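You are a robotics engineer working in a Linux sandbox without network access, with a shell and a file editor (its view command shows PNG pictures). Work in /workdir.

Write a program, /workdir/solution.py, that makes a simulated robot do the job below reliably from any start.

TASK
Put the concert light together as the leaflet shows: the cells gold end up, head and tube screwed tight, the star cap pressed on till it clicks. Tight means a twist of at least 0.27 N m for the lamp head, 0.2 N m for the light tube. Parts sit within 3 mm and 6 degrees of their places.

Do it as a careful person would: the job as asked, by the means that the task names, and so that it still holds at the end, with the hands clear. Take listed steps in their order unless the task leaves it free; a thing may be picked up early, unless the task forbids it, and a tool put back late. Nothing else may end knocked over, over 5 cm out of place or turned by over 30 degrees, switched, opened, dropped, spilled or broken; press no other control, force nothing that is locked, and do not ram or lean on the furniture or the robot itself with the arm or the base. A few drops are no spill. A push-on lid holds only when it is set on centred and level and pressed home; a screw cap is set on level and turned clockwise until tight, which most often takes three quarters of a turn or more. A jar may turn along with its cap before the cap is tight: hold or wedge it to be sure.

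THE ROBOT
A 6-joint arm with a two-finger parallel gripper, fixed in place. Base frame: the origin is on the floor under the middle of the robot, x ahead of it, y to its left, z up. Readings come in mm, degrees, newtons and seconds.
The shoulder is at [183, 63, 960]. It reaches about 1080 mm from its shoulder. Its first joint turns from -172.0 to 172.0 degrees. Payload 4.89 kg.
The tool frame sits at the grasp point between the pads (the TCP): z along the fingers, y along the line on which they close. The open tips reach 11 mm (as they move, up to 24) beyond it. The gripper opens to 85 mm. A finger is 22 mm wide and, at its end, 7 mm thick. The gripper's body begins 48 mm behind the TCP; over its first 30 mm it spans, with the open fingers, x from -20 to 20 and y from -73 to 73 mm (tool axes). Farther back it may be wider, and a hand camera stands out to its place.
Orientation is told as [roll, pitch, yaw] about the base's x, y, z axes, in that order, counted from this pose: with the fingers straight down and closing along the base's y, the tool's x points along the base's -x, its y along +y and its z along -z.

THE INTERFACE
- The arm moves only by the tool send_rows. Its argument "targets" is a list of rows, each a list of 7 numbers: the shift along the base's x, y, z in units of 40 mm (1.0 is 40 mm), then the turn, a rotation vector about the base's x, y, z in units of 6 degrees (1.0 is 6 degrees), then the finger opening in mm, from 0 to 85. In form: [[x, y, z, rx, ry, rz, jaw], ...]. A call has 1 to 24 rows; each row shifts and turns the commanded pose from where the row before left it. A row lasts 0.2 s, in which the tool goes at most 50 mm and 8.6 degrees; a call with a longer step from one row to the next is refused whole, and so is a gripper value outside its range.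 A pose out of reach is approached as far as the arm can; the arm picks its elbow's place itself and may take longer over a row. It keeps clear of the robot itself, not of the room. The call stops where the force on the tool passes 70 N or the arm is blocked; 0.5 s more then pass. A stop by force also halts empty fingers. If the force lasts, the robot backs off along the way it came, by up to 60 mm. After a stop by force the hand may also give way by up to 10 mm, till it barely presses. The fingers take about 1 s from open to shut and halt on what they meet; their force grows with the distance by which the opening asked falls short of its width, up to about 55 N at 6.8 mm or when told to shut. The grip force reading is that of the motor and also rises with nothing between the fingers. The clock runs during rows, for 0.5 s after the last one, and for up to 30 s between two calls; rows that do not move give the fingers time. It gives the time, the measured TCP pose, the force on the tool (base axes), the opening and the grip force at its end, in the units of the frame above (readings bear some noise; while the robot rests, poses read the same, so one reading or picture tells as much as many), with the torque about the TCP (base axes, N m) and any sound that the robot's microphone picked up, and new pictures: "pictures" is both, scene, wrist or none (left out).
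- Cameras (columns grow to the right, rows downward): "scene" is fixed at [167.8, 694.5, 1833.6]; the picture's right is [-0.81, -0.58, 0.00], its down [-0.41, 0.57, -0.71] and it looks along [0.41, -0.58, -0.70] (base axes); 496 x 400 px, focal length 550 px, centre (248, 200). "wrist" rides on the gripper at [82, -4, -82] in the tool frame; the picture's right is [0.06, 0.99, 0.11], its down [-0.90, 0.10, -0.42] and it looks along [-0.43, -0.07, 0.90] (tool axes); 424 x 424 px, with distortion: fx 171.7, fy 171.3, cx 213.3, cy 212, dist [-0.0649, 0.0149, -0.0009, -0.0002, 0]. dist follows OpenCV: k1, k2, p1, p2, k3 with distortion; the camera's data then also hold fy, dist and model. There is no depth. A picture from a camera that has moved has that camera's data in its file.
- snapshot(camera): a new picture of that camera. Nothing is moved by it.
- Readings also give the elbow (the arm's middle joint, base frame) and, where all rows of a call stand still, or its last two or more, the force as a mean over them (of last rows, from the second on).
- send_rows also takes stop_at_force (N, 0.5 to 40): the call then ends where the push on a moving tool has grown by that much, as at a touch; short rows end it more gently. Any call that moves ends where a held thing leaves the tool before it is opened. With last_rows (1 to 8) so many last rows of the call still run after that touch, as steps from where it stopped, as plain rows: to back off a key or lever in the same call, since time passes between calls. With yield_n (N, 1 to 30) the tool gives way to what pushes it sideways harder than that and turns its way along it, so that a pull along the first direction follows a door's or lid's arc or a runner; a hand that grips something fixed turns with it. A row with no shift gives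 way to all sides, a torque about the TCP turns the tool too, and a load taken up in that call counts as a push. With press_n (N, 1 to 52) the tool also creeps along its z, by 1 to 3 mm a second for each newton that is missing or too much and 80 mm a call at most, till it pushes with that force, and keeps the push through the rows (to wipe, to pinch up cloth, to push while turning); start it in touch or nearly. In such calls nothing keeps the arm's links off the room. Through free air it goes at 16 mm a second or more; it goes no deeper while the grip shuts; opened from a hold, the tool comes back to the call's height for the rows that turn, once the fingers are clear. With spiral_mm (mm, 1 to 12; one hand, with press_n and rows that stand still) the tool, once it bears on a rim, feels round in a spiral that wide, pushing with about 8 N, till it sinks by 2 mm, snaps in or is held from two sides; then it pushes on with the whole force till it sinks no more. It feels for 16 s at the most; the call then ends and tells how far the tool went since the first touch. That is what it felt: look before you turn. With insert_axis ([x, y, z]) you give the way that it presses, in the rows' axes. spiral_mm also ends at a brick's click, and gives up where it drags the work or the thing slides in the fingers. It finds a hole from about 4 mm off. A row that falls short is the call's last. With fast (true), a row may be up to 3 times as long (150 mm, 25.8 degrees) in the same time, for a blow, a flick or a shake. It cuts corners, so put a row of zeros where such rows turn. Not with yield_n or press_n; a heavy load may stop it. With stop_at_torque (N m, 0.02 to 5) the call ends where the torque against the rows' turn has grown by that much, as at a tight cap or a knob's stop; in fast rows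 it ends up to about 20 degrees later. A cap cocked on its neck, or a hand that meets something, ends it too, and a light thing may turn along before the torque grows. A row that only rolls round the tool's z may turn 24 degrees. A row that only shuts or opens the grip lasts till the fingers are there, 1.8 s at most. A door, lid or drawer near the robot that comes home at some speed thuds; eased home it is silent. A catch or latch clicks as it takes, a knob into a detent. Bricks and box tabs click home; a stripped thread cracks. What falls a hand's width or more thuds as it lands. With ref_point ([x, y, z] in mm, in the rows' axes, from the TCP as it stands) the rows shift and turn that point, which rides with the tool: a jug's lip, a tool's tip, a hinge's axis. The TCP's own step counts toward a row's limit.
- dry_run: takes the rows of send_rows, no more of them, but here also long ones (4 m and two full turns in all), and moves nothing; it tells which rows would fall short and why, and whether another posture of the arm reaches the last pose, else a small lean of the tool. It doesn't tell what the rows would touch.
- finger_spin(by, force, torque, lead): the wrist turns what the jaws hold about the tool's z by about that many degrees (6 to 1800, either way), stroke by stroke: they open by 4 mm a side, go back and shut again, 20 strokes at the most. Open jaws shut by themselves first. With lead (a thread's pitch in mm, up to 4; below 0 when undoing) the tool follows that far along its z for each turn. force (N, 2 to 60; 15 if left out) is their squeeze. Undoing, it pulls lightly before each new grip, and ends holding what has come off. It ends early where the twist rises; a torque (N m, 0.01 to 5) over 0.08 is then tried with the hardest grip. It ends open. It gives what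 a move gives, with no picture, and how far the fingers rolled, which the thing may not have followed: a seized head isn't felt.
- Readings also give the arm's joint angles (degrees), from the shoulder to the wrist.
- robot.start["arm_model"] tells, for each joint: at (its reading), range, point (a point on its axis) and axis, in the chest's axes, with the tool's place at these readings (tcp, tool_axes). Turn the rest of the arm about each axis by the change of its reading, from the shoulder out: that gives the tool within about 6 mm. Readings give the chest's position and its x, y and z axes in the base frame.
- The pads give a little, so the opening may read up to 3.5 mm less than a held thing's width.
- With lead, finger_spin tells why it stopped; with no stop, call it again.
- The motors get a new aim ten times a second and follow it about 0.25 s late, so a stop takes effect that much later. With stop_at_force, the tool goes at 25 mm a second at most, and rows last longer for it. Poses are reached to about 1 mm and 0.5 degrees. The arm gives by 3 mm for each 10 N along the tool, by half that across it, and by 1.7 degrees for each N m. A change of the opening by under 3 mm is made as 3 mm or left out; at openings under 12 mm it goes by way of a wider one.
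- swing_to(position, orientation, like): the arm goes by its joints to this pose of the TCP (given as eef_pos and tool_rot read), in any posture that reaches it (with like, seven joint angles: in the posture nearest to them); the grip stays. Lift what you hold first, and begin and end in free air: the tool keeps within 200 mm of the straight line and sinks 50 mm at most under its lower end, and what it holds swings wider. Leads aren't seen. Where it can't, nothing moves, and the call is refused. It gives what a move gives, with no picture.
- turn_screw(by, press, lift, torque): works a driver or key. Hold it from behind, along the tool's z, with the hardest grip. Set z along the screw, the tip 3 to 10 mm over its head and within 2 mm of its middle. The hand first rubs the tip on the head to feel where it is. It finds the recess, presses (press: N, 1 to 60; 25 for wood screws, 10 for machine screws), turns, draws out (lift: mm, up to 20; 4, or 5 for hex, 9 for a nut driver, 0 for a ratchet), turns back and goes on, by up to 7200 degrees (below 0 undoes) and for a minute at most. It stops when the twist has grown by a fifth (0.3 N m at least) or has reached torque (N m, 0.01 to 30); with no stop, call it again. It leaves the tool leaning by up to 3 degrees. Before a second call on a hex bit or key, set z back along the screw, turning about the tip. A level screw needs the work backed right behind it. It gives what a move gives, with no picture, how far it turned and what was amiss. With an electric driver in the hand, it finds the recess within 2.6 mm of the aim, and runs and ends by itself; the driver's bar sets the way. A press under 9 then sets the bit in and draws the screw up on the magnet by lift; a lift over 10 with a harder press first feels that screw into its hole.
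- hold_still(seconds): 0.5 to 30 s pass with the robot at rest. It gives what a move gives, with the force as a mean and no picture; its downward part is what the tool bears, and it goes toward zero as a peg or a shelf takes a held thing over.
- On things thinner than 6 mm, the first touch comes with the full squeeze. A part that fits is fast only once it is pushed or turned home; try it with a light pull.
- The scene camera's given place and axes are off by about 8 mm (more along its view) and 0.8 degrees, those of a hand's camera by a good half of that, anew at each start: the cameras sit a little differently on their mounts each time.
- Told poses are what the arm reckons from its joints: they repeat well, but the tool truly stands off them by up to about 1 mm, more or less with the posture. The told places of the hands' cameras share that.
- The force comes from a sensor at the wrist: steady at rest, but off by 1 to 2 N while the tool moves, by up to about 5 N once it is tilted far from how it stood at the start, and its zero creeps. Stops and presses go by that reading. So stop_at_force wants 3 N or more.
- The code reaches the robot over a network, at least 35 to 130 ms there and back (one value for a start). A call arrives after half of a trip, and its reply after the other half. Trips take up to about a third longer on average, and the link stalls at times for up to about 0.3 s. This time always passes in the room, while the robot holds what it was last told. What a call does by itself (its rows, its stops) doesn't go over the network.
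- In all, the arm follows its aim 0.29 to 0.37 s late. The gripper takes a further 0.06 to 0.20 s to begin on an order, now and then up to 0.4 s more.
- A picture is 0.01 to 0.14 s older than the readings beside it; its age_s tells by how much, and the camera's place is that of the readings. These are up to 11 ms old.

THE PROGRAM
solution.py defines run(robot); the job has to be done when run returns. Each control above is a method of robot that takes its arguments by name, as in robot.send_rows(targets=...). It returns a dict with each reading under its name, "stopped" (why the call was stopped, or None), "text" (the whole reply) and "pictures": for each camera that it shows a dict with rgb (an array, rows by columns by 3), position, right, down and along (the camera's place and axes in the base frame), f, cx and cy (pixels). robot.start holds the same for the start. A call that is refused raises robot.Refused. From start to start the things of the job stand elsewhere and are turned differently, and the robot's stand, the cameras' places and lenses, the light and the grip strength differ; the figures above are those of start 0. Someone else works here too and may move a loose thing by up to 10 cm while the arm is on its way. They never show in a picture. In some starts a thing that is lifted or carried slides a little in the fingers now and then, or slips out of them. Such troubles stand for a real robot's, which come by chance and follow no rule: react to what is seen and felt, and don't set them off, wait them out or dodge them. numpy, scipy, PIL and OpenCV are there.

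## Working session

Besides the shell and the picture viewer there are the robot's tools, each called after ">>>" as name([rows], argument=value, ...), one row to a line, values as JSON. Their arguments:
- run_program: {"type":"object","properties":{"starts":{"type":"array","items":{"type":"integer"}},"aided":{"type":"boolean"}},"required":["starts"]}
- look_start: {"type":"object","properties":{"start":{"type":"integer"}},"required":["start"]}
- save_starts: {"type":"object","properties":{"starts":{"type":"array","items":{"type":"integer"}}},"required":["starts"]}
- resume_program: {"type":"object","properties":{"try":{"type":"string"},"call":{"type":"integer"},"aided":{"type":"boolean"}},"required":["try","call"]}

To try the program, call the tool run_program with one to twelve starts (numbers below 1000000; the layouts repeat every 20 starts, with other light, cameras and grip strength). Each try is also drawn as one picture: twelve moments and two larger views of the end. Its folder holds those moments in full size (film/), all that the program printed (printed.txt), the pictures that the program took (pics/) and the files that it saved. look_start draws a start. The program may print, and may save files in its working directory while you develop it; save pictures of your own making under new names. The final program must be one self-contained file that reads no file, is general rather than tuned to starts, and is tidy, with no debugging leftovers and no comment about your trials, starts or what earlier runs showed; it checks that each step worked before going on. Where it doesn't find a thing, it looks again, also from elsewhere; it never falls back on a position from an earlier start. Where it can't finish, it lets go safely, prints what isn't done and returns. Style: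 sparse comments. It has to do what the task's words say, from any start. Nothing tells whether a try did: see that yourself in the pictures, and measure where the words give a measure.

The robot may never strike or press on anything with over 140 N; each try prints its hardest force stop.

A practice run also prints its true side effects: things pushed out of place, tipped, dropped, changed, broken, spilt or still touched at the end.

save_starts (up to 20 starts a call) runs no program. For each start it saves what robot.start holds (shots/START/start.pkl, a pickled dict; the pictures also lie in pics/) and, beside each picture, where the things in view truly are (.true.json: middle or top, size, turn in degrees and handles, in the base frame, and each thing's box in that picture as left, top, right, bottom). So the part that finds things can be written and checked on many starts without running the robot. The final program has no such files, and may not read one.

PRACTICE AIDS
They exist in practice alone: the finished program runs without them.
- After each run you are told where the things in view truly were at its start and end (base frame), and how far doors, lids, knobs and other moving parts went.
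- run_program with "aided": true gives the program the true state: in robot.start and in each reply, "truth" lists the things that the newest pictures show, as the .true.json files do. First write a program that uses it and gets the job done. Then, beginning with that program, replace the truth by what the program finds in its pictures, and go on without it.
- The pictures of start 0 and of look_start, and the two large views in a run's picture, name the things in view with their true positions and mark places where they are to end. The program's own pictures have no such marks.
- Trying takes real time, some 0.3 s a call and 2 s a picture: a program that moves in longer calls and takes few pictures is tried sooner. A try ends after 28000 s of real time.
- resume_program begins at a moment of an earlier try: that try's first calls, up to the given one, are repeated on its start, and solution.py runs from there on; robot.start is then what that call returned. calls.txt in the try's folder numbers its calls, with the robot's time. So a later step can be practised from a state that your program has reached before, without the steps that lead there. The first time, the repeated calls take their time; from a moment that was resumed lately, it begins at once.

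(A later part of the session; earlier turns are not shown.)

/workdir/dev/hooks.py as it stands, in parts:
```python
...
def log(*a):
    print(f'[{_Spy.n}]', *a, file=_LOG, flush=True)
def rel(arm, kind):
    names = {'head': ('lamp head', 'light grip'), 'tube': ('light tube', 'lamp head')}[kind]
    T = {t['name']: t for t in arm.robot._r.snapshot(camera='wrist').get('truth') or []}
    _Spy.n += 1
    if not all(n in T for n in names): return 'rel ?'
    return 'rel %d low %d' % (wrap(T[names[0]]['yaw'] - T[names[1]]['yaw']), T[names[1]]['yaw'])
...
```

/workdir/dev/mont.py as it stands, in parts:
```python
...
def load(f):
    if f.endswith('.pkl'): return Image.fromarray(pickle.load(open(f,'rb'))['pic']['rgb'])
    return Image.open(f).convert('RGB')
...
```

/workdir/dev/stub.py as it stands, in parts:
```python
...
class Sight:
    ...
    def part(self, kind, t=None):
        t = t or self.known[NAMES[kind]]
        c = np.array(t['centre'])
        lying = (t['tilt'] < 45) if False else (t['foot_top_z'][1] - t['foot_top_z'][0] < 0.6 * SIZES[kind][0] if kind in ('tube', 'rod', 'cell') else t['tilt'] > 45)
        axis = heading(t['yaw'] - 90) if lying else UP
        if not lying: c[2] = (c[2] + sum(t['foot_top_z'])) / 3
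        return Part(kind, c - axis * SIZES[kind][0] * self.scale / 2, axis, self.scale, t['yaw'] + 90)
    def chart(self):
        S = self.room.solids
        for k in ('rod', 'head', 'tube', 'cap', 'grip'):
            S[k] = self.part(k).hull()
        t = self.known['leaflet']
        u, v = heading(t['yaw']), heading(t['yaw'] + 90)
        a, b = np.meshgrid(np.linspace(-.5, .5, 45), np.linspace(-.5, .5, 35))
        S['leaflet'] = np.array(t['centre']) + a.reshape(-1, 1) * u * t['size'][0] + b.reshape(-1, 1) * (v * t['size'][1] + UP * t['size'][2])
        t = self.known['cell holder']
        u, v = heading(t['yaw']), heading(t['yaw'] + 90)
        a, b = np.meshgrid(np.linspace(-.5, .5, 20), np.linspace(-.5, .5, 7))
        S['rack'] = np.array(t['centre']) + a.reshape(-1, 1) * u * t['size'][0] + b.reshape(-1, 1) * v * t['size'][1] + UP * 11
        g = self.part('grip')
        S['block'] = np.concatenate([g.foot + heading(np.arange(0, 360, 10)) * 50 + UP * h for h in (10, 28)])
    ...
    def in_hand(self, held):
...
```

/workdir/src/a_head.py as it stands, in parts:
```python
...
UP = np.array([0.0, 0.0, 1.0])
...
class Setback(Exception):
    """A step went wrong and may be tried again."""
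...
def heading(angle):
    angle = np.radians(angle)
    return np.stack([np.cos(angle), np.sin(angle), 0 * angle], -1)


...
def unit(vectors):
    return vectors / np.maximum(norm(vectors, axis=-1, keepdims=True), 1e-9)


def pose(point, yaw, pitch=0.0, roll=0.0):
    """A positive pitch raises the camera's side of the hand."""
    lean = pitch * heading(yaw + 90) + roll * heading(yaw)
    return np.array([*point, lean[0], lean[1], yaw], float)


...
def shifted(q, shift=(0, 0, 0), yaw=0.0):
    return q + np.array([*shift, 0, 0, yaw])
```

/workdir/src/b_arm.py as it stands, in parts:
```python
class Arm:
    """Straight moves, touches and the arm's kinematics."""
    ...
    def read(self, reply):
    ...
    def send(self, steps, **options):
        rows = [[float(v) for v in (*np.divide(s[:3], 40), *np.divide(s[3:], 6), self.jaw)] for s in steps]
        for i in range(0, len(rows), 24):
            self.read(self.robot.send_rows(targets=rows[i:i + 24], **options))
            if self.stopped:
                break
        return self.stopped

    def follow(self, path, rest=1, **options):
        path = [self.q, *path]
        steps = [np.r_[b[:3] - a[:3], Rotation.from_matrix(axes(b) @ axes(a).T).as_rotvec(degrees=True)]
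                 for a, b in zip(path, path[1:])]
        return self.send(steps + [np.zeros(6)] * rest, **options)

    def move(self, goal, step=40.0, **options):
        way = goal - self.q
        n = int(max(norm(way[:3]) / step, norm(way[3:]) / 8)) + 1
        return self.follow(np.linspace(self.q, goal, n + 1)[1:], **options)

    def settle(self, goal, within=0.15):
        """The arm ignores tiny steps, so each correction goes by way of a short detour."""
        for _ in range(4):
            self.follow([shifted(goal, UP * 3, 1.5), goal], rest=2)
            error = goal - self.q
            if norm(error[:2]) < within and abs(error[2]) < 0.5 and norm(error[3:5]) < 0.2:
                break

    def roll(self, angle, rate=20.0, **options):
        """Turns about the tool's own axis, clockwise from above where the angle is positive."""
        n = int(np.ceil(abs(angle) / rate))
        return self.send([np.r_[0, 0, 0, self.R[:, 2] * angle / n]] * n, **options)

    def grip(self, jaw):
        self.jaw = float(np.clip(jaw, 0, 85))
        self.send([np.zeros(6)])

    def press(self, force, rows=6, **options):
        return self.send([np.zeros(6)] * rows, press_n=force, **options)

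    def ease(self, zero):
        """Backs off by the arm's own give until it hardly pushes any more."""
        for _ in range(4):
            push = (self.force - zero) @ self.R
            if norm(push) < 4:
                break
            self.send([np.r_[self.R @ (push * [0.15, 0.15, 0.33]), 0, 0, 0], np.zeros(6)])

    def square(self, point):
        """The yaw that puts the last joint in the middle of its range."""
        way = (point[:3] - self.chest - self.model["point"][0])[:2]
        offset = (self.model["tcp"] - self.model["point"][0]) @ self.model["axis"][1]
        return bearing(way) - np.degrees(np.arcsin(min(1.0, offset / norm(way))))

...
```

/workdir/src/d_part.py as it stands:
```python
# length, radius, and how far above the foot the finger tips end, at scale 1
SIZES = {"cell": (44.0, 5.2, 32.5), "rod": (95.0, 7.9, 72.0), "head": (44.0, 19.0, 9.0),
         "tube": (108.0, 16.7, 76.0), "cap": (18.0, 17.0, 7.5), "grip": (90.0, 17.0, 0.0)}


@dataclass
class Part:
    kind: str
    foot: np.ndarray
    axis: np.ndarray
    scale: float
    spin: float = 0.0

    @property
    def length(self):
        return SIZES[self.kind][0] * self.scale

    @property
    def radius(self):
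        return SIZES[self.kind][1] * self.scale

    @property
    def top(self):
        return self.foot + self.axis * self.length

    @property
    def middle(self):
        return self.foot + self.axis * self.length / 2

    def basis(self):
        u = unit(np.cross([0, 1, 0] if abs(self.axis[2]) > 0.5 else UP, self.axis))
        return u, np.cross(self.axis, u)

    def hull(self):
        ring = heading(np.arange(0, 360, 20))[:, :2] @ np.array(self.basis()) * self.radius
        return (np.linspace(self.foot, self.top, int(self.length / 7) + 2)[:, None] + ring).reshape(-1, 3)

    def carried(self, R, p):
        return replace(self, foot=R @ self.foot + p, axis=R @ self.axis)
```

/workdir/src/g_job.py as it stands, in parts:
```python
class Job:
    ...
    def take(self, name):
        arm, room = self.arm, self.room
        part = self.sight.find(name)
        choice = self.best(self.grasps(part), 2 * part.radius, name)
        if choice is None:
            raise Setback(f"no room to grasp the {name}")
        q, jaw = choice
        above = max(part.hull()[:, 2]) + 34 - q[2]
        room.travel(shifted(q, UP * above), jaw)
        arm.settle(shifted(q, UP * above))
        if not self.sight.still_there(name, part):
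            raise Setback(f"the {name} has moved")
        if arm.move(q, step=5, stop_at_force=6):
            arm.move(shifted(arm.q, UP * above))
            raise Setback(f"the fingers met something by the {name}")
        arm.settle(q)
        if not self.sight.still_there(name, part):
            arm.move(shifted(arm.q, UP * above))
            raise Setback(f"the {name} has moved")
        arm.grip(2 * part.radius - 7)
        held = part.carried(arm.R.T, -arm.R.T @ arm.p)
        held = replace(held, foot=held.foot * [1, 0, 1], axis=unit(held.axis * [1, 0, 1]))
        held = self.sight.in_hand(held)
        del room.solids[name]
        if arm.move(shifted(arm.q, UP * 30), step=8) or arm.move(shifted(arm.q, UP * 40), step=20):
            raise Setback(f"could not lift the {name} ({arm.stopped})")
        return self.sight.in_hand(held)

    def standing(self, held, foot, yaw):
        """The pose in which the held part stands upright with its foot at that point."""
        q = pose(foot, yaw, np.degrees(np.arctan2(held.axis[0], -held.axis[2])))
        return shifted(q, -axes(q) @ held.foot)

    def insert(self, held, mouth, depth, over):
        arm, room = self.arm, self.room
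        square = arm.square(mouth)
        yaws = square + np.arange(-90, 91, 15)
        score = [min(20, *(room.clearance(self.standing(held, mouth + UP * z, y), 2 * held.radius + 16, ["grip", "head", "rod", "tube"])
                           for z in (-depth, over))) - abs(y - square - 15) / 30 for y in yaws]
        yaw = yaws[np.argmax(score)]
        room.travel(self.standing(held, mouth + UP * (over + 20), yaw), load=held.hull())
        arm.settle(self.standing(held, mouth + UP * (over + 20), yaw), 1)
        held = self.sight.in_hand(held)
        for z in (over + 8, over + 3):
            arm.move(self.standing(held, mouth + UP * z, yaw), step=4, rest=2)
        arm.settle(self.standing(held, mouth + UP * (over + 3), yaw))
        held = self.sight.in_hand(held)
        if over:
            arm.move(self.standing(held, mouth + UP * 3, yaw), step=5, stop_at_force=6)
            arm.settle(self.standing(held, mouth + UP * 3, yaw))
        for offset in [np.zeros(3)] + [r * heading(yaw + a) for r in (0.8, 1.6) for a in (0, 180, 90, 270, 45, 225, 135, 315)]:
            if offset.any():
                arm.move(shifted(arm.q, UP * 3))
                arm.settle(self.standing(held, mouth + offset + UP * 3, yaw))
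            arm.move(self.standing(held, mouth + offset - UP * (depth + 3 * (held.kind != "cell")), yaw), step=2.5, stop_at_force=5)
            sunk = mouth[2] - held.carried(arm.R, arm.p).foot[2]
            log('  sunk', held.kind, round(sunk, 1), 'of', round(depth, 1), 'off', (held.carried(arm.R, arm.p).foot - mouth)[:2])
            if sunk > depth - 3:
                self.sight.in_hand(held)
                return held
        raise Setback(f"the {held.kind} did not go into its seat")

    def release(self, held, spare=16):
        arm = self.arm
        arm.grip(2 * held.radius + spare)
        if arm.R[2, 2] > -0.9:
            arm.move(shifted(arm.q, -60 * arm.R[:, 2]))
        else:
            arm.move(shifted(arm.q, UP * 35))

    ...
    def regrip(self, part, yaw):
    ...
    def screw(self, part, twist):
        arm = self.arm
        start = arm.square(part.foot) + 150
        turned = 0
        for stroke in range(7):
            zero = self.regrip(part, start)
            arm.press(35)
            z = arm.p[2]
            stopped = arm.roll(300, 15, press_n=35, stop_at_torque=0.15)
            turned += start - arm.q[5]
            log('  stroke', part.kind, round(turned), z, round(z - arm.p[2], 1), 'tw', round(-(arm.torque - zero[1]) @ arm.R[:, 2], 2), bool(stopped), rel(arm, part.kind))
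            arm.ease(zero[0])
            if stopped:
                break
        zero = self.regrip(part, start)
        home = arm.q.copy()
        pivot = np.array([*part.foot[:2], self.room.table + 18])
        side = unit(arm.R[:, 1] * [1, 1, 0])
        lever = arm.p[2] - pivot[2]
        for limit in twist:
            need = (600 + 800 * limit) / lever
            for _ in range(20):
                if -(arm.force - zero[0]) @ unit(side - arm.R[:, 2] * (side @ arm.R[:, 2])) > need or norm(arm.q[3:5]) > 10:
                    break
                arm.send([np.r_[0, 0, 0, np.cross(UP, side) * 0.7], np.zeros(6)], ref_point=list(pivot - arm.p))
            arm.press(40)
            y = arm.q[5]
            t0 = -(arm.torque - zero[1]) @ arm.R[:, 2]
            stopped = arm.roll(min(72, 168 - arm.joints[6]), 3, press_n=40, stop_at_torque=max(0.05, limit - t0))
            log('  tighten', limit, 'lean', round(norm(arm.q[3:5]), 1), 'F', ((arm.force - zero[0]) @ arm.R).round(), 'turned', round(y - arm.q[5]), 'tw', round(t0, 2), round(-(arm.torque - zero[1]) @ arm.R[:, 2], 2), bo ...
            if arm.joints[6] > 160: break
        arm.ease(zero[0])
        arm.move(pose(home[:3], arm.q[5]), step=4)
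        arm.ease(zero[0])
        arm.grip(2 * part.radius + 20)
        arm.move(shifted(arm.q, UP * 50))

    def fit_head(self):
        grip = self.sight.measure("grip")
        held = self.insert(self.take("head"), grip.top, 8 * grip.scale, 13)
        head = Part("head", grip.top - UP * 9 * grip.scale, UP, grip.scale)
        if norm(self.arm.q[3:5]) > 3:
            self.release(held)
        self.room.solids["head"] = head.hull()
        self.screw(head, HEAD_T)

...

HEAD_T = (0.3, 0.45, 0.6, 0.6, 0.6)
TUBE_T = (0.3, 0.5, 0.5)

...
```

```bash
cd /workdir && python3 - <<'EOF'
s=open('src/b_arm.py').read()
old=s[s.index("    def settle(self"):s.index("    def roll(self")]
new='''    def settle(self, goal, within=0.25):
        """The arm stops a little differently each time, so it comes in anew until it stands close enough."""
        for k in range(1, 9):
            error = goal - self.q
            if norm(error[:2]) < within + 0.015 * k and abs(error[2]) < 0.8 and norm(error[3:5]) < 0.45:
                break
            aim = self.q + error / (1 if norm(error[:3]) > 1.2 else k)
            self.follow([shifted(aim, UP * 2 + heading(130.0 * k), 2), aim], rest=2)

    def lower(self, depth, step=2.5, force=5):
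        n = int(depth / step) + 1
        return self.send([np.r_[-UP * depth / n, 0, 0, 0]] * n + [np.zeros(6)], stop_at_force=force)

    def lift(self, height, step=20.0):
        n = int(height / step) + 1
        return self.send([np.r_[UP * height / n, 0, 0, 0]] * n + [np.zeros(6)])

'''
open('src/b_arm.py','w').write(s.replace(old,new))
s=open('src/g_job.py').read()
old=s[s.index("        arm.settle(self.standing(held, mouth + UP * (over + 20), yaw), 1)"):s.index("    def release(self")]
new='''        held = self.sight.in_hand(held)
        if over:
            arm.move(self.standing(held, mouth + UP * (over + 4), yaw), step=8)
            arm.settle(self.standing(held, mouth + UP * (over + 4), yaw), 0.6)
        arm.move(self.standing(held, mouth + UP * 3, yaw), step=5, stop_at_force=6)
        spots = np.mgrid[-3:3.1:0.2, -3:3.1:0.2].reshape(2, -1).T
        belief = (1 + (norm(spots, axis=1) / 0.8) ** 2) ** -2.0
        for attempt in range(14):
            arm.settle(self.standing(held, mouth + [*spots[belief.argmax()], 3], yaw))
            if not attempt: held = self.sight.in_hand(held)
            offset = held.carried(arm.R, arm.p).foot - mouth
            arm.lower(offset[2] + depth + 3 * (held.kind != "cell"))
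            sunk = mouth[2] - held.carried(arm.R, arm.p).foot[2]
            log('  sunk', held.kind, round(sunk, 1), 'of', round(depth, 1), 'off', offset[:2])
            if sunk > depth - 3:
                self.sight.in_hand(held)
                return held
            belief *= 1 - 0.95 * np.exp(-(norm(spots - offset[:2], axis=1) / 0.6) ** 4)
            arm.lift(3 + max(0, sunk))
        raise Setback(f"the {held.kind} did not go into its seat")

'''
s=s.replace(old,new)
old=s[s.index("        turned = 0\n"):s.index("    def fit_head(self")]
new='''        for stroke in range(7):
            zero = self.regrip(part, start)
            arm.press(30)
            z = arm.p[2]
            arm.roll(300, 15, press_n=30)
            tw = -(arm.torque - zero[1]) @ arm.R[:, 2]
            sunk = z - arm.p[2]
            log('  stroke', part.kind, z, round(sunk, 1), 'tw', round(tw, 2), rel(arm, part.kind))
            arm.ease(zero[0])
            if stroke > 2 and (sunk < 0.7 or tw > 0.1):
                break
        zero = self.regrip(part, start - 60)
        home = arm.q.copy()
        pivot = np.array([*part.foot[:2], self.room.table + 18])
        side = heading(arm.q[5] + 70)
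        lever = arm.p[2] - pivot[2]
        arm.press(40)
        need, good = 300 / lever, 0
        for k in range(10):
            for _ in range(14):
                if -(arm.force - zero[0]) @ unit(side - arm.R[:, 2] * (side @ arm.R[:, 2])) > need or norm(arm.q[3:5]) > 10:
                    break
                arm.send([np.r_[0, 0, 0, np.cross(UP, side) * 0.7], np.zeros(6)], ref_point=list(pivot - arm.p), press_n=40)
            arm.roll(12, 3, press_n=40)
            tw = -(arm.torque - zero[1]) @ arm.R[:, 2]
            log('  tighten lean', round(norm(arm.q[3:5]), 1), 'F', ((arm.force - zero[0]) @ arm.R).round(), 'tw', round(tw, 2), rel(arm, part.kind))
            good += tw > twist
            need += 150 / lever * (tw <= twist)
            if good == 2: break
        arm.move(pose(home[:3], arm.q[5]), step=4)
        arm.ease(zero[0])
        log('  done', rel(arm, part.kind))
        arm.grip(2 * part.radius + 20)
        arm.lift(50)

'''
s=s.replace(old,new)
s=s.replace("HEAD_T = (0.3, 0.45, 0.6, 0.6, 0.6)\nTUBE_T = (0.3, 0.5, 0.5)","HEAD_T = 0.45\nTUBE_T = 0.38")
s=s.replace("        arm.settle(shifted(q, UP * above))\n","").replace("        arm.settle(q)\n","        arm.settle(q, 0.5)\n")
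open('src/g_job.py','w').write(s)
s=open('dev/stub.py').read()
s=s.replace("t = self.known['leaflet']","t = self.known.get('leaflet') or dict(centre=[1120, 0, 870], size=[420, 200, 270], yaw=-85)")
open('dev/stub.py','w').write(s)
EOF
cat src/a_head.py src/b_arm.py src/c_room.py src/d_part.py dev/stub.py src/g_job.py dev/hooks.py > solution.py; df -h . | tail -1
```

```text
/dev/vda        252G  1.9G   80G   3% /
```

>>> run_program(starts=[0,1,2,3,4,5,6,7], aided=true)

```text
start 0: the program ran to its end; ended at 697 s after 499 calls; force stops 0; side effects: wr tube is still touched; picture: runs/034_start0/film.png
truly, at the start (base frame, mm): slim cell middle [778.0, 282.0, 763.0], turned 41.0 degrees; slim cell middle [772.0, 243.0, 763.0], turned 15.0 degrees; slim cell middle [766.0, 203.0, 763.0], turned 86.0 degrees; glitter rod middle [760.0, 161.0, 788.0], turned -38.0 degrees; lamp head middle [698.0, -162.0, 758.0], turned -120.0 degrees; light tube middle [848.0, -53.0, 753.0], turned 163.0 degrees; star cap middle [976.0, -250.0, 745.0], turned 147.0 degrees
truly, at the end (base frame, mm): glitter rod middle [706.0, -39.0, 900.0], turned -40.0 degrees; lamp head middle [706.0, -39.0, 841.0], turned 139.0 degrees; light tube middle [703.0, -38.0, 920.0], turned 82.0 degrees; star cap middle [976.0, -250.0, 745.0], turned 147.0 degrees; light grip middle [706.0, -39.0, 786.0], turned 11.0 degrees; cell holder middle [769.0, 223.0, 747.0], turned -99.0 degrees; leaflet middle [1013.0, 34.0, 862.0], turned -77.0 degrees
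gave up: the tube did not go into its seat

start 1: the program ran to its end; ended at 752 s after 534 calls; force stops 0; side effects: none; picture: runs/034_start1/film.png
truly, at the start (base frame, mm): slim cell middle [597.0, -21.0, 763.0], turned -106.0 degrees; slim cell middle [587.0, -59.0, 763.0], turned 20.0 degrees; slim cell middle [577.0, -98.0, 763.0], turned -147.0 degrees; glitter rod middle [566.0, -138.0, 788.0], turned 76.0 degrees; lamp head middle [624.0, -408.0, 759.0], turned 118.0 degrees; light tube middle [524.0, -487.0, 753.0], turned 123.0 degrees; star cap middle [397.0, -414.0, 746.0], turned -70.0 degrees; light grip middle [540.0, -240.0, 786.0], turned -99.0 degrees
truly, at the end (base frame, mm): glitter rod middle [540.0, -240.0, 899.0], turned -105.0 degrees; lamp head middle [540.0, -240.0, 840.0], turned 133.0 degrees; light tube middle [540.0, -240.0, 906.0], turned -92.0 degrees; star cap middle [540.0, -240.0, 963.0], turned -31.0 degrees; light grip middle [540.0, -240.0, 786.0], turned -159.0 degrees; cell holder middle [582.0, -79.0, 748.0], turned -105.0 degrees

start 2: the program ran to its end; ended at 878 s after 590 calls; force stops 0; side effects: none; picture: runs/034_start2/film.png
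truly, at the start (base frame, mm): slim cell middle [579.0, 42.0, 762.0], turned 1.0 degrees; slim cell middle [578.0, 4.0, 762.0], turned 156.0 degrees; slim cell middle [577.0, -35.0, 762.0], turned 39.0 degrees; glitter rod middle [577.0, -75.0, 786.0], turned -129.0 degrees; lamp head middle [649.0, -525.0, 758.0], turned -30.0 degrees; light tube middle [496.0, -355.0, 752.0], turned -91.0 degrees; star cap middle [350.0, -586.0, 745.0], turned 6.0 degrees; light grip middle [559.0, -268.0, 784.0], turned -96.0 degrees
truly, at the end (base frame, mm): glitter rod middle [559.0, -268.0, 893.0], turned 104.0 degrees; lamp head middle [559.0, -268.0, 836.0], turned 64.0 degrees; light tube middle [559.0, -268.0, 900.0], turned 57.0 degrees; star cap middle [559.0, -268.0, 954.0], turned 54.0 degrees; light grip middle [559.0, -268.0, 784.0], turned -132.0 degrees

start 3: the program ran to its end; ended at 529 s after 380 calls; force stops 0; side effects: none; picture: runs/034_start3/film.png
truly, at the start (base frame, mm): slim cell middle [753.0, -74.0, 759.0], turned -80.0 degrees; slim cell middle [733.0, -112.0, 759.0], turned -154.0 degrees; slim cell middle [713.0, -150.0, 759.0], turned -42.0 degrees; glitter rod middle [692.0, -190.0, 786.0], turned 101.0 degrees; lamp head middle [626.0, -430.0, 755.0], turned 163.0 degrees; light tube middle [781.0, -363.0, 749.0], turned 81.0 degrees; star cap middle [602.0, -538.0, 741.0], turned -85.0 degrees
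truly, at the end (base frame, mm): glitter rod middle [659.0, -290.0, 907.0], turned 137.0 degrees; lamp head middle [660.0, -290.0, 843.0], turned 52.0 degrees; light tube middle [781.0, -363.0, 749.0], turned 81.0 degrees; star cap middle [602.0, -538.0, 741.0], turned -85.0 degrees; light grip middle [660.0, -290.0, 784.0], turned -31.0 degrees; leaflet middle [977.0, -380.0, 860.0], turned -95.0 degrees; cell holder middle [723.0, -131.0, 743.0], turned -118.0 degrees
gave up: no room to grasp the tube

start 4: the program ran to its end; ended at 718 s after 518 calls; force stops 0; side effects: none; picture: runs/034_start4/film.png
truly, at the start (base frame, mm): slim cell middle [601.0, 157.0, 768.0], turned -63.0 degrees; slim cell middle [592.0, 116.0, 768.0], turned 158.0 degrees; slim cell middle [584.0, 76.0, 768.0], turned -148.0 degrees; glitter rod middle [575.0, 33.0, 794.0], turned -150.0 degrees; lamp head middle [499.0, -201.0, 764.0], turned -130.0 degrees; light tube middle [372.0, -464.0, 758.0], turned 155.0 degrees; star cap middle [420.0, -197.0, 750.0], turned -168.0 degrees; light grip middle [578.0, -162.0, 791.0], turned -100.0 degrees
truly, at the end (base frame, mm): glitter rod middle [578.0, -161.0, 910.0], turned 21.0 degrees; lamp head middle [578.0, -162.0, 848.0], turned -127.0 degrees; light tube middle [578.0, -162.0, 917.0], turned -107.0 degrees; star cap middle [578.0, -162.0, 976.0], turned -137.0 degrees; light grip middle [578.0, -162.0, 791.0], turned -64.0 degrees

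start 5: the program ran to its end; ended at 724 s after 491 calls; force stops 0; side effects: none; picture: runs/034_start5/film.png
truly, at the start (base frame, mm): slim cell middle [592.0, 61.0, 761.0], turned 116.0 degrees; slim cell middle [611.0, 25.0, 761.0], turned -117.0 degrees; slim cell middle [630.0, -11.0, 761.0], turned -1.0 degrees; glitter rod middle [651.0, -49.0, 787.0], turned 10.0 degrees; lamp head middle [842.0, -44.0, 757.0], turned 9.0 degrees; light tube middle [695.0, -272.0, 751.0], turned 116.0 degrees; star cap middle [878.0, -305.0, 744.0], turned 40.0 degrees; cell holder middle [621.0, 7.0, 746.0], turned -62.0 degrees
truly, at the end (base frame, mm): glitter rod middle [732.0, -137.0, 900.0], turned -44.0 degrees; lamp head middle [732.0, -137.0, 840.0], turned 156.0 degrees; light tube middle [732.0, -137.0, 907.0], turned -86.0 degrees; star cap middle [878.0, -305.0, 744.0], turned 40.0 degrees; light grip middle [732.0, -137.0, 784.0], turned 177.0 degrees; cell holder middle [621.0, 7.0, 746.0], turned -62.0 degrees; leaflet middle [1054.0, -70.0, 857.0], turned -83.0 degrees
gave up: found no free way for the arm

start 6: the program crashed; ended at 538 s after 376 calls; force stops 0; side effects: wr tube is still touched; picture: runs/034_start6/film.png
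truly, at the start (base frame, mm): slim cell middle [566.0, -13.0, 761.0], turned -122.0 degrees; slim cell middle [544.0, -45.0, 761.0], turned 80.0 degrees; slim cell middle [523.0, -78.0, 761.0], turned 67.0 degrees; glitter rod middle [500.0, -113.0, 786.0], turned 98.0 degrees; lamp head middle [820.0, -413.0, 757.0], turned 82.0 degrees; light tube middle [583.0, -546.0, 752.0], turned -43.0 degrees; star cap middle [526.0, -254.0, 744.0], turned -48.0 degrees
truly, at the end (base frame, mm): glitter rod middle [632.0, -192.0, 896.0], turned 118.0 degrees; lamp head middle [632.0, -193.0, 838.0], turned -110.0 degrees; light tube middle [583.0, -546.0, 1017.0], turned -43.0 degrees; star cap middle [526.0, -254.0, 744.0], turned -48.0 degrees; light grip middle [632.0, -193.0, 784.0], turned -107.0 degrees
Traceback (most recent call last):
  File "solution.py", line 643, in run
    _run(_Spy(robot))
    ~~~~^^^^^^^^^^^^^
  File "solution.py", line 591, in run
    step()
    ~~~~^^
  File "solution.py", line 566, in fit_tube
    held = self.insert(self.take("tube"), head.top, 6 * head.scale, 86 * head.scale)
  File "solution.py", line 443, in insert
    room.travel(self.standing(held, mouth + UP * (over + 20), yaw), load=held.hull())
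    ~~~~~~~~~~~^^^^^^^^^^^^^^^^^^^^^^^^^^^^^^^^^^^^^^^^^^^^^^^^^^^^^^^^^^^^^^^^^^^^^^
  File "solution.py", line 227, in travel
    if arm.move(leg, step=40 if load is None else 30):
       ~~~~~~~~^^^^^^^^^^^^^^^^^^^^^^^^^^^^^^^^^^^^^^
  File "solution.py", line 98, in move
    return self.follow(np.linspace(self.q, goal, n + 1)[1:], **options)
           ~~~~~~~~~~~^^^^^^^^^^^^^^^^^^^^^^^^^^^^^^^^^^^^^^^^^^^^^^^^^
  File "solution.py", line 93, in follow
    return self.send(steps + [np.zeros(6)] * rest, **options)
           ~~~~~~~~~^^^^^^^^^^^^^^^^^^^^^^^^^^^^^^^^^^^^^^^^^
  File "solution.py", line 84, in send
    self.read(self.robot.send_rows(targets=rows[i:i + 24], **options))
              ~~~~~~~~~~~~~~~~~~~~^^^^^^^^^^^^^^^^^^^^^^^^^^^^^^^^^^^
  File "solution.py", line 623, in call
    r = f(**kw); _Spy.n += 1
Refused: row 1 steps farther than a row can; nothing moved

start 7: the program ran to its end; ended at 830 s after 572 calls; force stops 0; side effects: none; picture: runs/034_start7/film.png
truly, at the start (base frame, mm): slim cell middle [384.0, -135.0, 772.0], turned -57.0 degrees; slim cell middle [386.0, -175.0, 772.0], turned -143.0 degrees; slim cell middle [388.0, -214.0, 772.0], turned -84.0 degrees; glitter rod middle [390.0, -256.0, 797.0], turned 81.0 degrees; lamp head middle [409.0, -594.0, 768.0], turned 16.0 degrees; light tube middle [539.0, -328.0, 763.0], turned 179.0 degrees; star cap middle [288.0, -584.0, 755.0], turned -83.0 degrees; light grip middle [450.0, -352.0, 795.0], turned -104.0 degrees; cell holder middle [387.0, -195.0, 757.0], turned -87.0 degrees
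truly, at the end (base frame, mm): glitter rod middle [451.0, -352.0, 908.0], turned -108.0 degrees; lamp head middle [450.0, -352.0, 849.0], turned 46.0 degrees; light tube middle [450.0, -352.0, 914.0], turned -109.0 degrees; star cap middle [450.0, -352.0, 971.0], turned -44.0 degrees; cell holder middle [387.0, -195.0, 757.0], turned -87.0 degrees; light grip middle [450.0, -352.0, 795.0], turned -151.0 degrees
```

```bash
cd /workdir; cat > dev/summ.py <<'EOF'
import sys,re,glob
for d in sorted(sum([glob.glob(f'runs/{a}*') for a in sys.argv[1:]],[]),key=lambda s:(s[:8],int(s.split('start')[1]))):
    L=open(d+'/log.txt').read().split('\n')
    out=[]
    tries={}
    for l in L:
        m=re.search(r'sunk (\w+) ([-\d.]+) of',l)
        if m: tries[m[1]]=tries.get(m[1],0)+1
        m=re.search(r'stroke (\w+) [\d.]+ ([-\d.]+) tw ([-\d.]+)',l)
        if m: out.append(f'{m[2]}/{int(float(m[3])*100)}')
        m=re.search(r'tighten lean ([\d.]+).*tw ([-\d.]+) rel (\S+)',l)
        if m: out.append(f'T{int(float(m[2])*100)}'+(f'@{m[3]}' if m[3]!='?' else ''))
        if 'done' in l and 'rel' in l: out.append('|')
        if re.search('SLID|MOVED|SETBACK|heard|unseen|NOTE',l): out.append('<'+re.sub(' +',' ',l)[:110]+'>')
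    print(d[5:],''.join(f'{k[0]}{v}' for k,v in tries.items()),*out)
EOF
python3 dev/summ.py 034
```

```text
034_start0 c3h1r1t14 1.5/4 1.2/3 1.4/3 1.5/4 0.4/22 T18@138 T43@133 T32@132 T64@127 T43@122 T61@118 | <[496] SETBACK the tube did not go into its seat>
034_start1 c3h2r1t5c1 1.2/3 1.0/3 1.6/5 0.3/18 T31@-68 T52@-67 T33@-68 T50@-68 | 1.1/2 1.3/3 1.3/4 0.5/15 T18@137 T48@135 T41@135 | <[521] heard: snap>
034_start2 c3h1r1t5c1 10.2/3 4.9/3 8.8/4 8.6/3 6.0/15 T18@-141 T26@-145 T23@-147 T26@-151 T33@-153 T35@-158 T22@-159 T37@-164 T33@-164 T35@-165 | <[363] in hand rod [-0.21 0.27 2.67] tilt 0 SLID> <[407] in hand tube [-1.04 0.84 -1.45] tilt 0 SLID> 15.0/0 18.4/4 18.1/5 20.3/3 19.8/14 T21@-7 T31@-7 T43@-7 T42@-7 | <[557] in hand cap [0.27 0.44 5.84] tilt 0 SLID> <[576] heard: snap>
034_start3 c3h1r1 1.4/5 1.3/4 1.4/4 1.4/4 0.7/17 T23@95 T21@94 T40@88 T44@85 T33@84 T39@85 T52@81 T44@79 T52@79 | <[377] SETBACK no room to grasp the tube>
034_start4 c3h1r1t1c1 1.2/4 1.5/5 1.9/3 1.0/13 T14@-63 T87@-64 T57@-63 | 1.9/2 1.6/4 1.3/4 1.2/16 T19@23 T38@20 T47@20 T36@20 T44@20 | <[505] heard: snap>
034_start5 c3h1r1t4 1.3/4 1.3/5 1.1/5 1.2/14 T21@-9 T47@-16 T69@-21 | 1.4/2 1.5/1 1.6/3 1.1/14 T19@127 T28@120 T52@117 T60@117 | <[488] SETBACK found no free way for the arm>
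034_start6 c3h1r1 1.5/3 1.9/2 1.5/17 0.4/17 T21@12 T28@6 T38@2 T32@0 T21@-1 T28@-4 T37@-5 T28@-6 T40@-6 T39@-6 |
034_start7 c3h4r1t7c1 1.1/2 1.4/2 1.4/1 0.6/15 T42@-164 T18@-164 T139@-164 T103@-164 | 1.1/1 1.3/4 1.4/4 0.5/18 T11@-154 T45@-154 T38@-154 | <[559] heard: snap>
```

```bash
cd /workdir && grep -E "sunk head|stroke head" runs/034_start{6,0,1,7}/log.txt | cut -d/ -f2- | sed 's/log.txt//'; cat > dev/t1.py <<'EOF'
def run(robot):
    arm = Arm(robot); arm.jaw = 0
    kind = 'head'
    arm.lift(9)
    arm.grip(52)
    T = {t['name']: t for t in robot._r.snapshot(camera='wrist')['truth']}
    c = np.array(T['lamp head']['centre'])
    y0 = arm.square(c) + 120
    q = pose(c + UP * 10, y0)
    for rep in range(3):
        arm.grip(52)
        arm.roll(arm.q[5] - y0)
        arm.settle(q)
        zero = arm.force, arm.torque
        arm.grip(0)
        tw = lambda: round(-(arm.torque - zero[1]) @ arm.R[:, 2], 2)
        pivot = c - UP * 86
        side = heading(arm.q[5] + 30)
        for k in range(7):
            need = 6 + 3 * rep
            for _ in range(14):
                if -(arm.force - zero[0]) @ unit(side - arm.R[:, 2] * (side @ arm.R[:, 2])) > need or norm(arm.q[3:5]) > 10: break
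                arm.send([np.r_[0, 0, 0, np.cross(UP, side) * 0.7], np.zeros(6)], ref_point=list(pivot - arm.p), press_n=8)
            arm.roll(18, 3, press_n=8)
            log('need', need, 'lean', round(norm(arm.q[3:5]), 1), ((arm.force - zero[0]) @ arm.R).round(), 'tw', tw(), rel(arm, kind), round(norm(arm.p - pivot), 1))
        arm.move(pose(q[:3], arm.q[5]), step=4)
        arm.ease(zero[0])
    arm.grip(60); arm.move(shifted(arm.q, UP * 100)); log(rel(arm, kind))
EOF
cat src/a_head.py src/b_arm.py dev/t1.py dev/hooks.py > solution.py
```

```text
034_start6/:[209]   sunk head 7.3 of 7.9 off [ 0.01 -0.33]
034_start6/:[217]   stroke head 849.2 1.5 tw 0.03 rel -110 low -92
034_start6/:[226]   stroke head 849.3 1.9 tw 0.02 rel -49 low -92
034_start6/:[235]   stroke head 849.6 1.5 tw 0.17 rel 24 low -105
034_start6/:[244]   stroke head 850.0 0.4 tw 0.17 rel 15 low -34
034_start0/:[218]   sunk head 6.7 of 8.0 off [ 0.05 -0.26]
034_start0/:[227]   stroke head 852.2 1.5 tw 0.04 rel 44 low -79
034_start0/:[237]   stroke head 852.3 1.2 tw 0.03 rel 105 low -79
034_start0/:[246]   stroke head 852.7 1.4 tw 0.03 rel 166 low -80
034_start0/:[255]   stroke head 852.3 1.5 tw 0.04 rel -133 low -81
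034_start0/:[265]   stroke head 852.3 0.4 tw 0.22 rel 143 low 64
034_start1/:[220]   sunk head 0.4 of 7.9 off [-0.19  0.1 ]
034_start1/:[224]   sunk head 7.4 of 7.9 off [ 0.42 -0.33]
034_start1/:[232]   stroke head 852.2 1.2 tw 0.03 rel -60 low -100
034_start1/:[242]   stroke head 852.1 1.0 tw 0.03 rel 0 low -101
034_start1/:[251]   stroke head 852.2 1.6 tw 0.05 rel 61 low -102
034_start1/:[260]   stroke head 852.3 0.3 tw 0.18 rel -60 low 79
034_start7/:[208]   sunk head -0.0 of 7.9 off [0.21 0.17]
034_start7/:[215]   sunk head 0.2 of 7.9 off [-0.11 -0.18]
034_start7/:[222]   sunk head 0.1 of 7.9 off [-0.51  0.52]
034_start7/:[228]   sunk head 7.7 of 7.9 off [ 0.54 -0.02]
034_start7/:[239]   stroke head 861.0 1.1 tw 0.02 rel -150 low -105
034_start7/:[249]   stroke head 861.3 1.4 tw 0.02 rel -88 low -107
034_start7/:[258]   stroke head 861.1 1.4 tw 0.01 rel -27 low -108
034_start7/:[273]   stroke head 861.0 0.6 tw 0.15 rel -164 low 89
```

>>> resume_program(try="034_start6", call=244, aided=true)

```text
start 6: the program ran to its end; ended at 524 s after 130 calls; force stops 0; side effects: none; picture: runs/035_start6/film.png
truly, at the start (base frame, mm): slim cell middle [566.0, -13.0, 761.0], turned -122.0 degrees; slim cell middle [544.0, -45.0, 761.0], turned 80.0 degrees; slim cell middle [523.0, -78.0, 761.0], turned 67.0 degrees; glitter rod middle [500.0, -113.0, 786.0], turned 98.0 degrees; lamp head middle [820.0, -413.0, 757.0], turned 82.0 degrees; light tube middle [583.0, -546.0, 752.0], turned -43.0 degrees; star cap middle [526.0, -254.0, 744.0], turned -48.0 degrees
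truly, at the end (base frame, mm): glitter rod middle [500.0, -113.0, 786.0], turned 98.0 degrees; lamp head middle [632.0, -193.0, 838.0], turned 100.0 degrees; light tube middle [583.0, -546.0, 752.0], turned -43.0 degrees; star cap middle [526.0, -254.0, 744.0], turned -48.0 degrees; light grip middle [632.0, -193.0, 784.0], turned 130.0 degrees; cell holder middle [533.0, -62.0, 746.0], turned -124.0 degrees; leaflet middle [937.0, -129.0, 858.0], turned -107.0 degrees
```

```bash
cd /workdir && cat runs/035_start6/log.txt
```

```text
[26] need 6 lean 8.3 [ 9. -1. -7.] tw 0.23 rel 5 low -41 97.3
[28] need 6 lean 8.5 [10. -3. -5.] tw 0.36 rel 1 low -55 97.5
[30] need 6 lean 8.6 [ 8. -5. -8.] tw 0.48 rel -2 low -69 97.4
[33] need 6 lean 9.4 [  3. -10.  -4.] tw 0.42 rel -4 low -81 97.3
[35] need 6 lean 9.8 [ -2. -14.  -7.] tw 0.65 rel -12 low -90 97.2
[37] need 6 lean 10.0 [ -9. -12.  -7.] tw 0.56 rel -12 low -101 97.1
[39] need 6 lean 10.2 [-15. -12.  -6.] tw 0.57 rel -13 low -107 97.3
[70] need 9 lean 9.3 [10. -0. -7.] tw 0.35 rel -12 low -122 97.0
[73] need 9 lean 10.3 [ 5. -7. -7.] tw 0.27 rel -12 low -130 96.8
[75] need 9 lean 10.6 [ -0. -11.  -6.] tw 0.57 rel -18 low -139 96.8
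[77] need 9 lean 11.0 [-11. -14.  -6.] tw 0.6 rel -20 low -147 97.0
[79] need 9 lean 10.6 [-11. -13.  -6.] tw 0.68 rel -20 low -157 96.8
[81] need 9 lean 10.7 [-17. -14.  -7.] tw 0.77 rel -23 low -161 97.0
[83] need 9 lean 11.2 [-18. -14.  -7.] tw 0.55 rel -24 low -171 97.1
[108] need 12 lean 9.8 [12. -4. -6.] tw 0.43 rel -27 low 180 97.5
[111] need 12 lean 10.7 [ 6. -8. -6.] tw 0.4 rel -27 low 168 97.0
[113] need 12 lean 10.8 [ -5. -14.  -7.] tw 0.45 rel -27 low 161 96.9
[115] need 12 lean 11.4 [-15. -17.  -6.] tw 0.66 rel -30 low 152 97.1
[117] need 12 lean 11.1 [-15. -16.  -7.] tw 0.8 rel -32 low 146 96.8
[119] need 12 lean 11.3 [-15. -15.  -8.] tw 0.47 rel -33 low 140 96.8
[121] need 12 lean 11.2 [-16. -15.  -7.] tw 0.58 rel -33 low 132 96.3
[129] rel -30 low 130
[129] cpu 0
```

```bash
cd /workdir && cat > dev/turns.py <<'EOF'
import sys,glob,pickle,re,numpy as np
for d in sorted(sum([glob.glob(f'runs/{a}*') for a in sys.argv[1:]],[])):
    L=open(d+'/log.txt').read().split('\n')
    P=[pickle.load(open(f,'rb')) for f in sorted(glob.glob(d+'/*insert*.pkl'))]
    for kind,names in (('head',('lamp head','light grip')),('tube',('light tube','lamp head'))):
        S=[(int(l[1:l.index(']')]),l) for l in L if f'stroke {kind}' in l]
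        if not S: continue
        p=[p for p in P if p['call']<S[0][0]][-1]
        T={t['name']:t for t in p['truth']}
        r=T[names[0]]['yaw']-T[names[1]]['yaw']
        out=[]
        i=L.index(S[0][1])
        while 'stroke' in L[i] or 'tighten' in L[i]:
            m=re.search(r'rel (-?\d+)',L[i])
            if m:
                n=int(m[1]); out.append(int((r-n+20)%360-20)); r=n
            i+=1
        print(d[5:],kind,out,sum(out),'size',T[names[0]]['size'],T[names[0]]['foot_top_z'][0]-T[names[1]]['foot_top_z'][1])
EOF
python3 dev/turns.py 029 034; grep -h rel runs/016_start12/log.txt | cut -c1-40 | head -12 | tr '\n' ';'; echo; grep -h rel runs/009_start12/log.txt | cut -c1-40 | head -12| tr '\n' ';'
```

```text
029_start12 head [298, 297, 298, 198, 3, 4, 0, 0, 0] 1098 size [38.0, 38.0, 44.0] -8.0
029_start12 tube [298, 299, 299, 202, -1, 0, -1] 1096 size [35.0, 33.0, 108.0] -6.0
034_start0 head [299, 299, 299, 299, 84, 5, 5, 1, 5, 5, 4] 1305 size [38.0, 38.0, 44.0] -7.0
034_start1 head [298, 300, 299, 121, 8, -1, 1, 0] 1026 size [38.0, 38.0, 44.0] -8.0
034_start1 tube [299, 300, 299, 116, 10, 2, 0] 1026 size [35.0, 33.0, 107.0] -6.0
034_start2 head [291, 306, 300, 299, 111, 4, 4, 2, 4, 2, 5, 1, 5, 0, 1] 1335 size [36.0, 36.0, 42.0] -7.0
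034_start2 tube [283, 288, 288, 293, 153, 9, 0, 0, 0] 1314 size [34.0, 32.0, 103.0] -4.0
034_start3 head [298, 300, 300, 299, 82, 5, 1, 6, 3, 1, -1, 4, 2, 0] 1300 size [41.0, 41.0, 47.0] -7.0
034_start4 head [299, 298, 299, 175, 6, 1, -1] 1077 size [39.0, 39.0, 45.0] -8.0
034_start4 tube [298, 298, 299, 171, 7, 3, 0, 0, 0] 1076 size [36.0, 34.0, 112.0] -6.0
034_start5 head [299, 299, 300, 279, 9, 7, 5] 1198 size [39.0, 39.0, 45.0] -7.0
034_start5 tube [300, 299, 299, 270, 8, 7, 3, 0] 1186 size [36.0, 34.0, 110.0] -5.0
034_start6 head [300, 299, 287, 9, 3, 6, 4, 2, 1, 3, 1, 1, 0, 0] 916 size [37.0, 37.0, 43.0] -8.0
034_start7 head [299, 298, 299, 137, 0, 0, 0, 0] 1033 size [38.0, 38.0, 43.0] -7.0
034_start7 tube [299, 299, 299, 130, 6, 0, 0] 1033 size [35.0, 33.0, 107.0] -6.0
   rel -61.0 low yaw -86.0 tilt 1 1 z [5;   rel 60.0 low yaw -87.0 tilt 0 0 z [59;   rel -178.0 low yaw -89.0 tilt 1 1 z [;   rel -57.0 low yaw -90.0 tilt 1 1 z [5;   rel 65.0 low yaw -92.0 tilt 1 1 z [59;   rel -64.0 low yaw -91.0 tilt 0 0 z [5;   rel -67.0 low yaw -89.0 tilt 4 4 z [5;   rel -69.0 low yaw -88.0 tilt 4 4 z [5;   rel -72.0 low yaw -87.0 tilt 4 4 z [5;   rel -79.0 low yaw -91.0 tilt 4 4 z [5;   rel -79.0 low yaw -92.0 tilt 4 4 z [5;   rel -79.0 low yaw -100.0 tilt 5 5 z [;
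```

```bash
cd /workdir && for d in runs/029_start12 runs/034_start?; do echo -n "$d "; grep -E "touch at|pressed to" $d/log.txt | head -6 | awk '{printf "%s ",$4}'; python3 - $d <<'EOF'
import sys,glob,pickle
f=sorted(glob.glob(sys.argv[1]+'/*fit_head.measure*.pkl'))[1]
T=pickle.load(open(f,'rb'))['truth']
g=[t for t in T if t['name']=='light grip'][0]
print(g['foot_top_z'],[(t['foot_top_z'],t['tilt']) for t in T if t['name']=='slim cell'])
EOF
done; cat dev/undo.py | tail -22; for n in 18 19 20 21 22 23 24 25 26; do echo -n "$n: "; tail -12 runs/0${n}_start12/solution.py | grep -c undo;  done | tr '\n' ' '
```

```text
runs/029_start12 0.0 0.1 0.1 -0.1 0.2 -0.2 [751.0, 841.0] [([809.0, 853.0], 0), ([809.0, 853.0], 0), ([809.0, 853.0], 0)]
runs/034_start0 0.7 0.6 0.9 0.6 0.9 0.6 [740.0, 831.0] [([799.0, 843.0], 0), ([799.0, 843.0], 0), ([799.0, 843.0], 0)]
runs/034_start1 0.8 0.4 1.1 0.5 0.7 0.3 [741.0, 830.0] [([799.0, 843.0], 0), ([799.0, 843.0], 0), ([799.0, 843.0], 0)]
runs/034_start2 0.2 0.1 0.4 0.1 0.3 -0.2 [740.0, 827.0] [([796.0, 839.0], 0), ([796.0, 839.0], 0), ([796.0, 839.0], 0)]
runs/034_start3 0.8 0.5 0.9 0.6 0.7 0.5 [735.0, 832.0] [([798.0, 846.0], 0), ([798.0, 846.0], 0), ([798.0, 846.0], 0)]
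runs/034_start4 0.7 0.5 0.6 0.4 0.5 0.0 [745.0, 838.0] [([805.0, 851.0], 0), ([805.0, 851.0], 0), ([805.0, 851.0], 0)]
runs/034_start5 0.7 0.9 1.0 0.4 0.6 0.4 [739.0, 830.0] [([797.0, 843.0], 0), ([797.0, 843.0], 0), ([797.0, 843.0], 0)]
runs/034_start6 -0.3 -0.5 -0.2 -0.6 -0.4 -0.6 [739.0, 828.0] [([796.0, 840.0], 0), ([796.0, 840.0], 0), ([796.0, 840.0], 0)]
runs/034_start7 1.1 1.0 0.9 1.0 1.0 0.5 [750.0, 839.0] [([808.0, 852.0], 0), ([808.0, 852.0], 0), ([808.0, 852.0], 0)]
    a.jaw = 0
    N = ('lamp head', 'light grip')
    foot = np.array([591, -209, 765.])
    undo = True
    a.take(robot.send_rows(targets=[[0] * 7] * 6, press_n=2))
    a.grip(70)
    a.move([591, -209, 930], rz(-60) @ R0)
    R = rz(-100 if undo else 100) @ R0
    a.move([591, -209, 930], R)
    a.move([591, -209, 858], R)
    a.grip(0)
    a.rel(*N)
    u = -a.R[:, 1]; u[2] = 0; ax = np.cross([0, 0, 1], u)
    a.take(robot.send_rows(targets=[[0, 0, 0, *(ax * 1 / 6), 0]] * 4, ref_point=list(foot - a.p)))
    for tq in (.2, .3, .4, .5, .7, 1) if undo else (1, 1.3, 1.6, 2, 2.5):
        for k in range(12):
            f = -np.dot(a.r['contact_force'], u)
            if f > min(32, 20 * tq): break
            a.take(robot.send_rows(targets=[[*(u * 1.2 / 40), 0, 0, 0, 0]]))
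        a.take(robot.send_rows(targets=[[0] * 7] * 6, press_n=30))
        a.take(robot.send_rows(targets=[[0, 0, 0, *(a.R[:, 2] * (-.3 if undo else .5)), 0]] * 14, press_n=30, stop_at_torque=tq)); a.say(f'turn {tq}')
        a.rel(*N)
18: 0 19: 2 20: 2 21: 2 22: 2 23: 2 24: 2 25: 0 26: 0 
```

```bash
cd /workdir && python3 - <<'EOF'
import glob,pickle
for n in (7,8,9,10,11,15,16,17,18,19,20,21,22,23,24,25,26,27):
    d=f'runs/{n:03d}_start12'
    out=[]
    for f in sorted(glob.glob(d+'/*.pkl')):
        T={t['name']:t for t in pickle.load(open(f,'rb'))['truth'] or []}
        if 'lamp head' in T and 'light grip' in T:
            out.append('%d/%d'%((T['lamp head']['yaw']-T['light grip']['yaw']+180)%360-180,T['light grip']['tilt']))
    c=open(d+'/calls.txt').read().split('\n')
    print(n,c[0][:40],len(c),*out)
EOF
grep -h "tighten" runs/034_start[0157]/log.txt | awk '{printf "%s ",$4}'
```

```text
7 1 2.9 s send_rows 85 -59/0 -52/0 -52/0 -52/0 -52/0 -52/0 -64/0 -69/0 -83/0 -91/0 -111/0 -125/0 -154/0 -170/0 176/0 133/0
8 1 2.9 s send_rows 116 -96/0 -140/0 176/0 132/0 87/0 43/0 -1/0 -45/0 -89/0 -133/0 -178/0 138/0 93/0 50/0 5/0 -39/0 -83/0 -128/0
9 1 2.9 s send_rows 143 113/0 -6/0 -55/0 -59/0 -59/0 -59/0 -61/1 -63/1 -67/1 -73/1
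10 1 2.9 s send_rows 167 -56/4 -61/4 -68/5 -73/5 -76/5 -78/5 -79/5 -80/5 -83/5 -84/5 -83/5 -85/5 -87/5
11 1 2.9 s send_rows 149 -58/1 -60/1 -63/2 -64/2 -68/2 -75/1 -79/1
15 1 3.9 s send_rows 51 -57/0 -57/0 -57/0 -56/0 -50/0 -89/3 -127/3 -165/3 156/3 118/3 80/3 41/4 13/4 13/4
16 1 3.9 s send_rows 119 -61/1 60/0 -178/1 -57/1 65/1 -64/0 -67/4 -69/4 -72/4 -79/4 -79/4 -79/5 -79/5 -79/5 -79/5
17 1 2.9 s send_rows 56 -58/1 -58/0 -58/0 -58/0 -58/0 -58/0 -58/0
18 1 2.9 s send_rows 177 -58/0 -58/0 -58/0 -61/0 63/1 -174/1 -51/1 72/1 -74/1 -78/3 -82/5 -86/6 -92/6 -98/7 -104/7 -121/6 -132/7 -139/7
19 1 2.9 s send_rows 255 -123/1 -126/5 -133/6 -136/6 -138/7 -141/9
20 1 3.9 s send_rows 157 -78/0 -78/3 -77/3 -56/3 -30/3 -5/3 21/3
21 1 2.9 s send_rows 188 -79/0 -72/4 -64/4 -51/4 -33/5 -6/4 19/4
22 1 2.9 s send_rows 261 -124/1 -123/4 -122/4 -121/4 -115/4 -107/5 -96/5
23 1 2.9 s send_rows 164 -56/1 -56/3 -31/4 -5/4 20/4 44/4 69/5
24 1 2.9 s send_rows 178 -64/1 -65/3 -63/3 -39/3 -13/3 12/3 37/4
25 1 2.9 s send_rows 224 -56/1 -58/1 -59/1 -62/1 -62/1 -63/1 -64/1 -65/1 -66/1 -69/1 -73/1 -75/1 -78/1 -81/1 -83/0 -85/0
26 1 3.9 s send_rows 147 -64/0 -67/0 -70/0 -70/0 -71/0 -73/0 -75/0 -77/0 -79/0 -79/0 -79/0 -78/0 -79/0 -79/0 -79/0 -78/0
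27 1 2.9 s send_rows 334 -78/1 -79/1 -79/1 -79/1 -81/1 -82/1 -82/1 -83/1 -83/1 -83/1 -83/1 -84/1 -85/1 -86/1 -86/1 -86/1
4.3 6.2 6.2 8.8 8.6 9.6 6.0 7.2 7.2 8.2 5.1 5.1 5.0 8.3 7.9 8.1 5.2 6.6 6.7 6.6 4.8 6.5 7.0 6.9 3.5 5.2 5.2 
```

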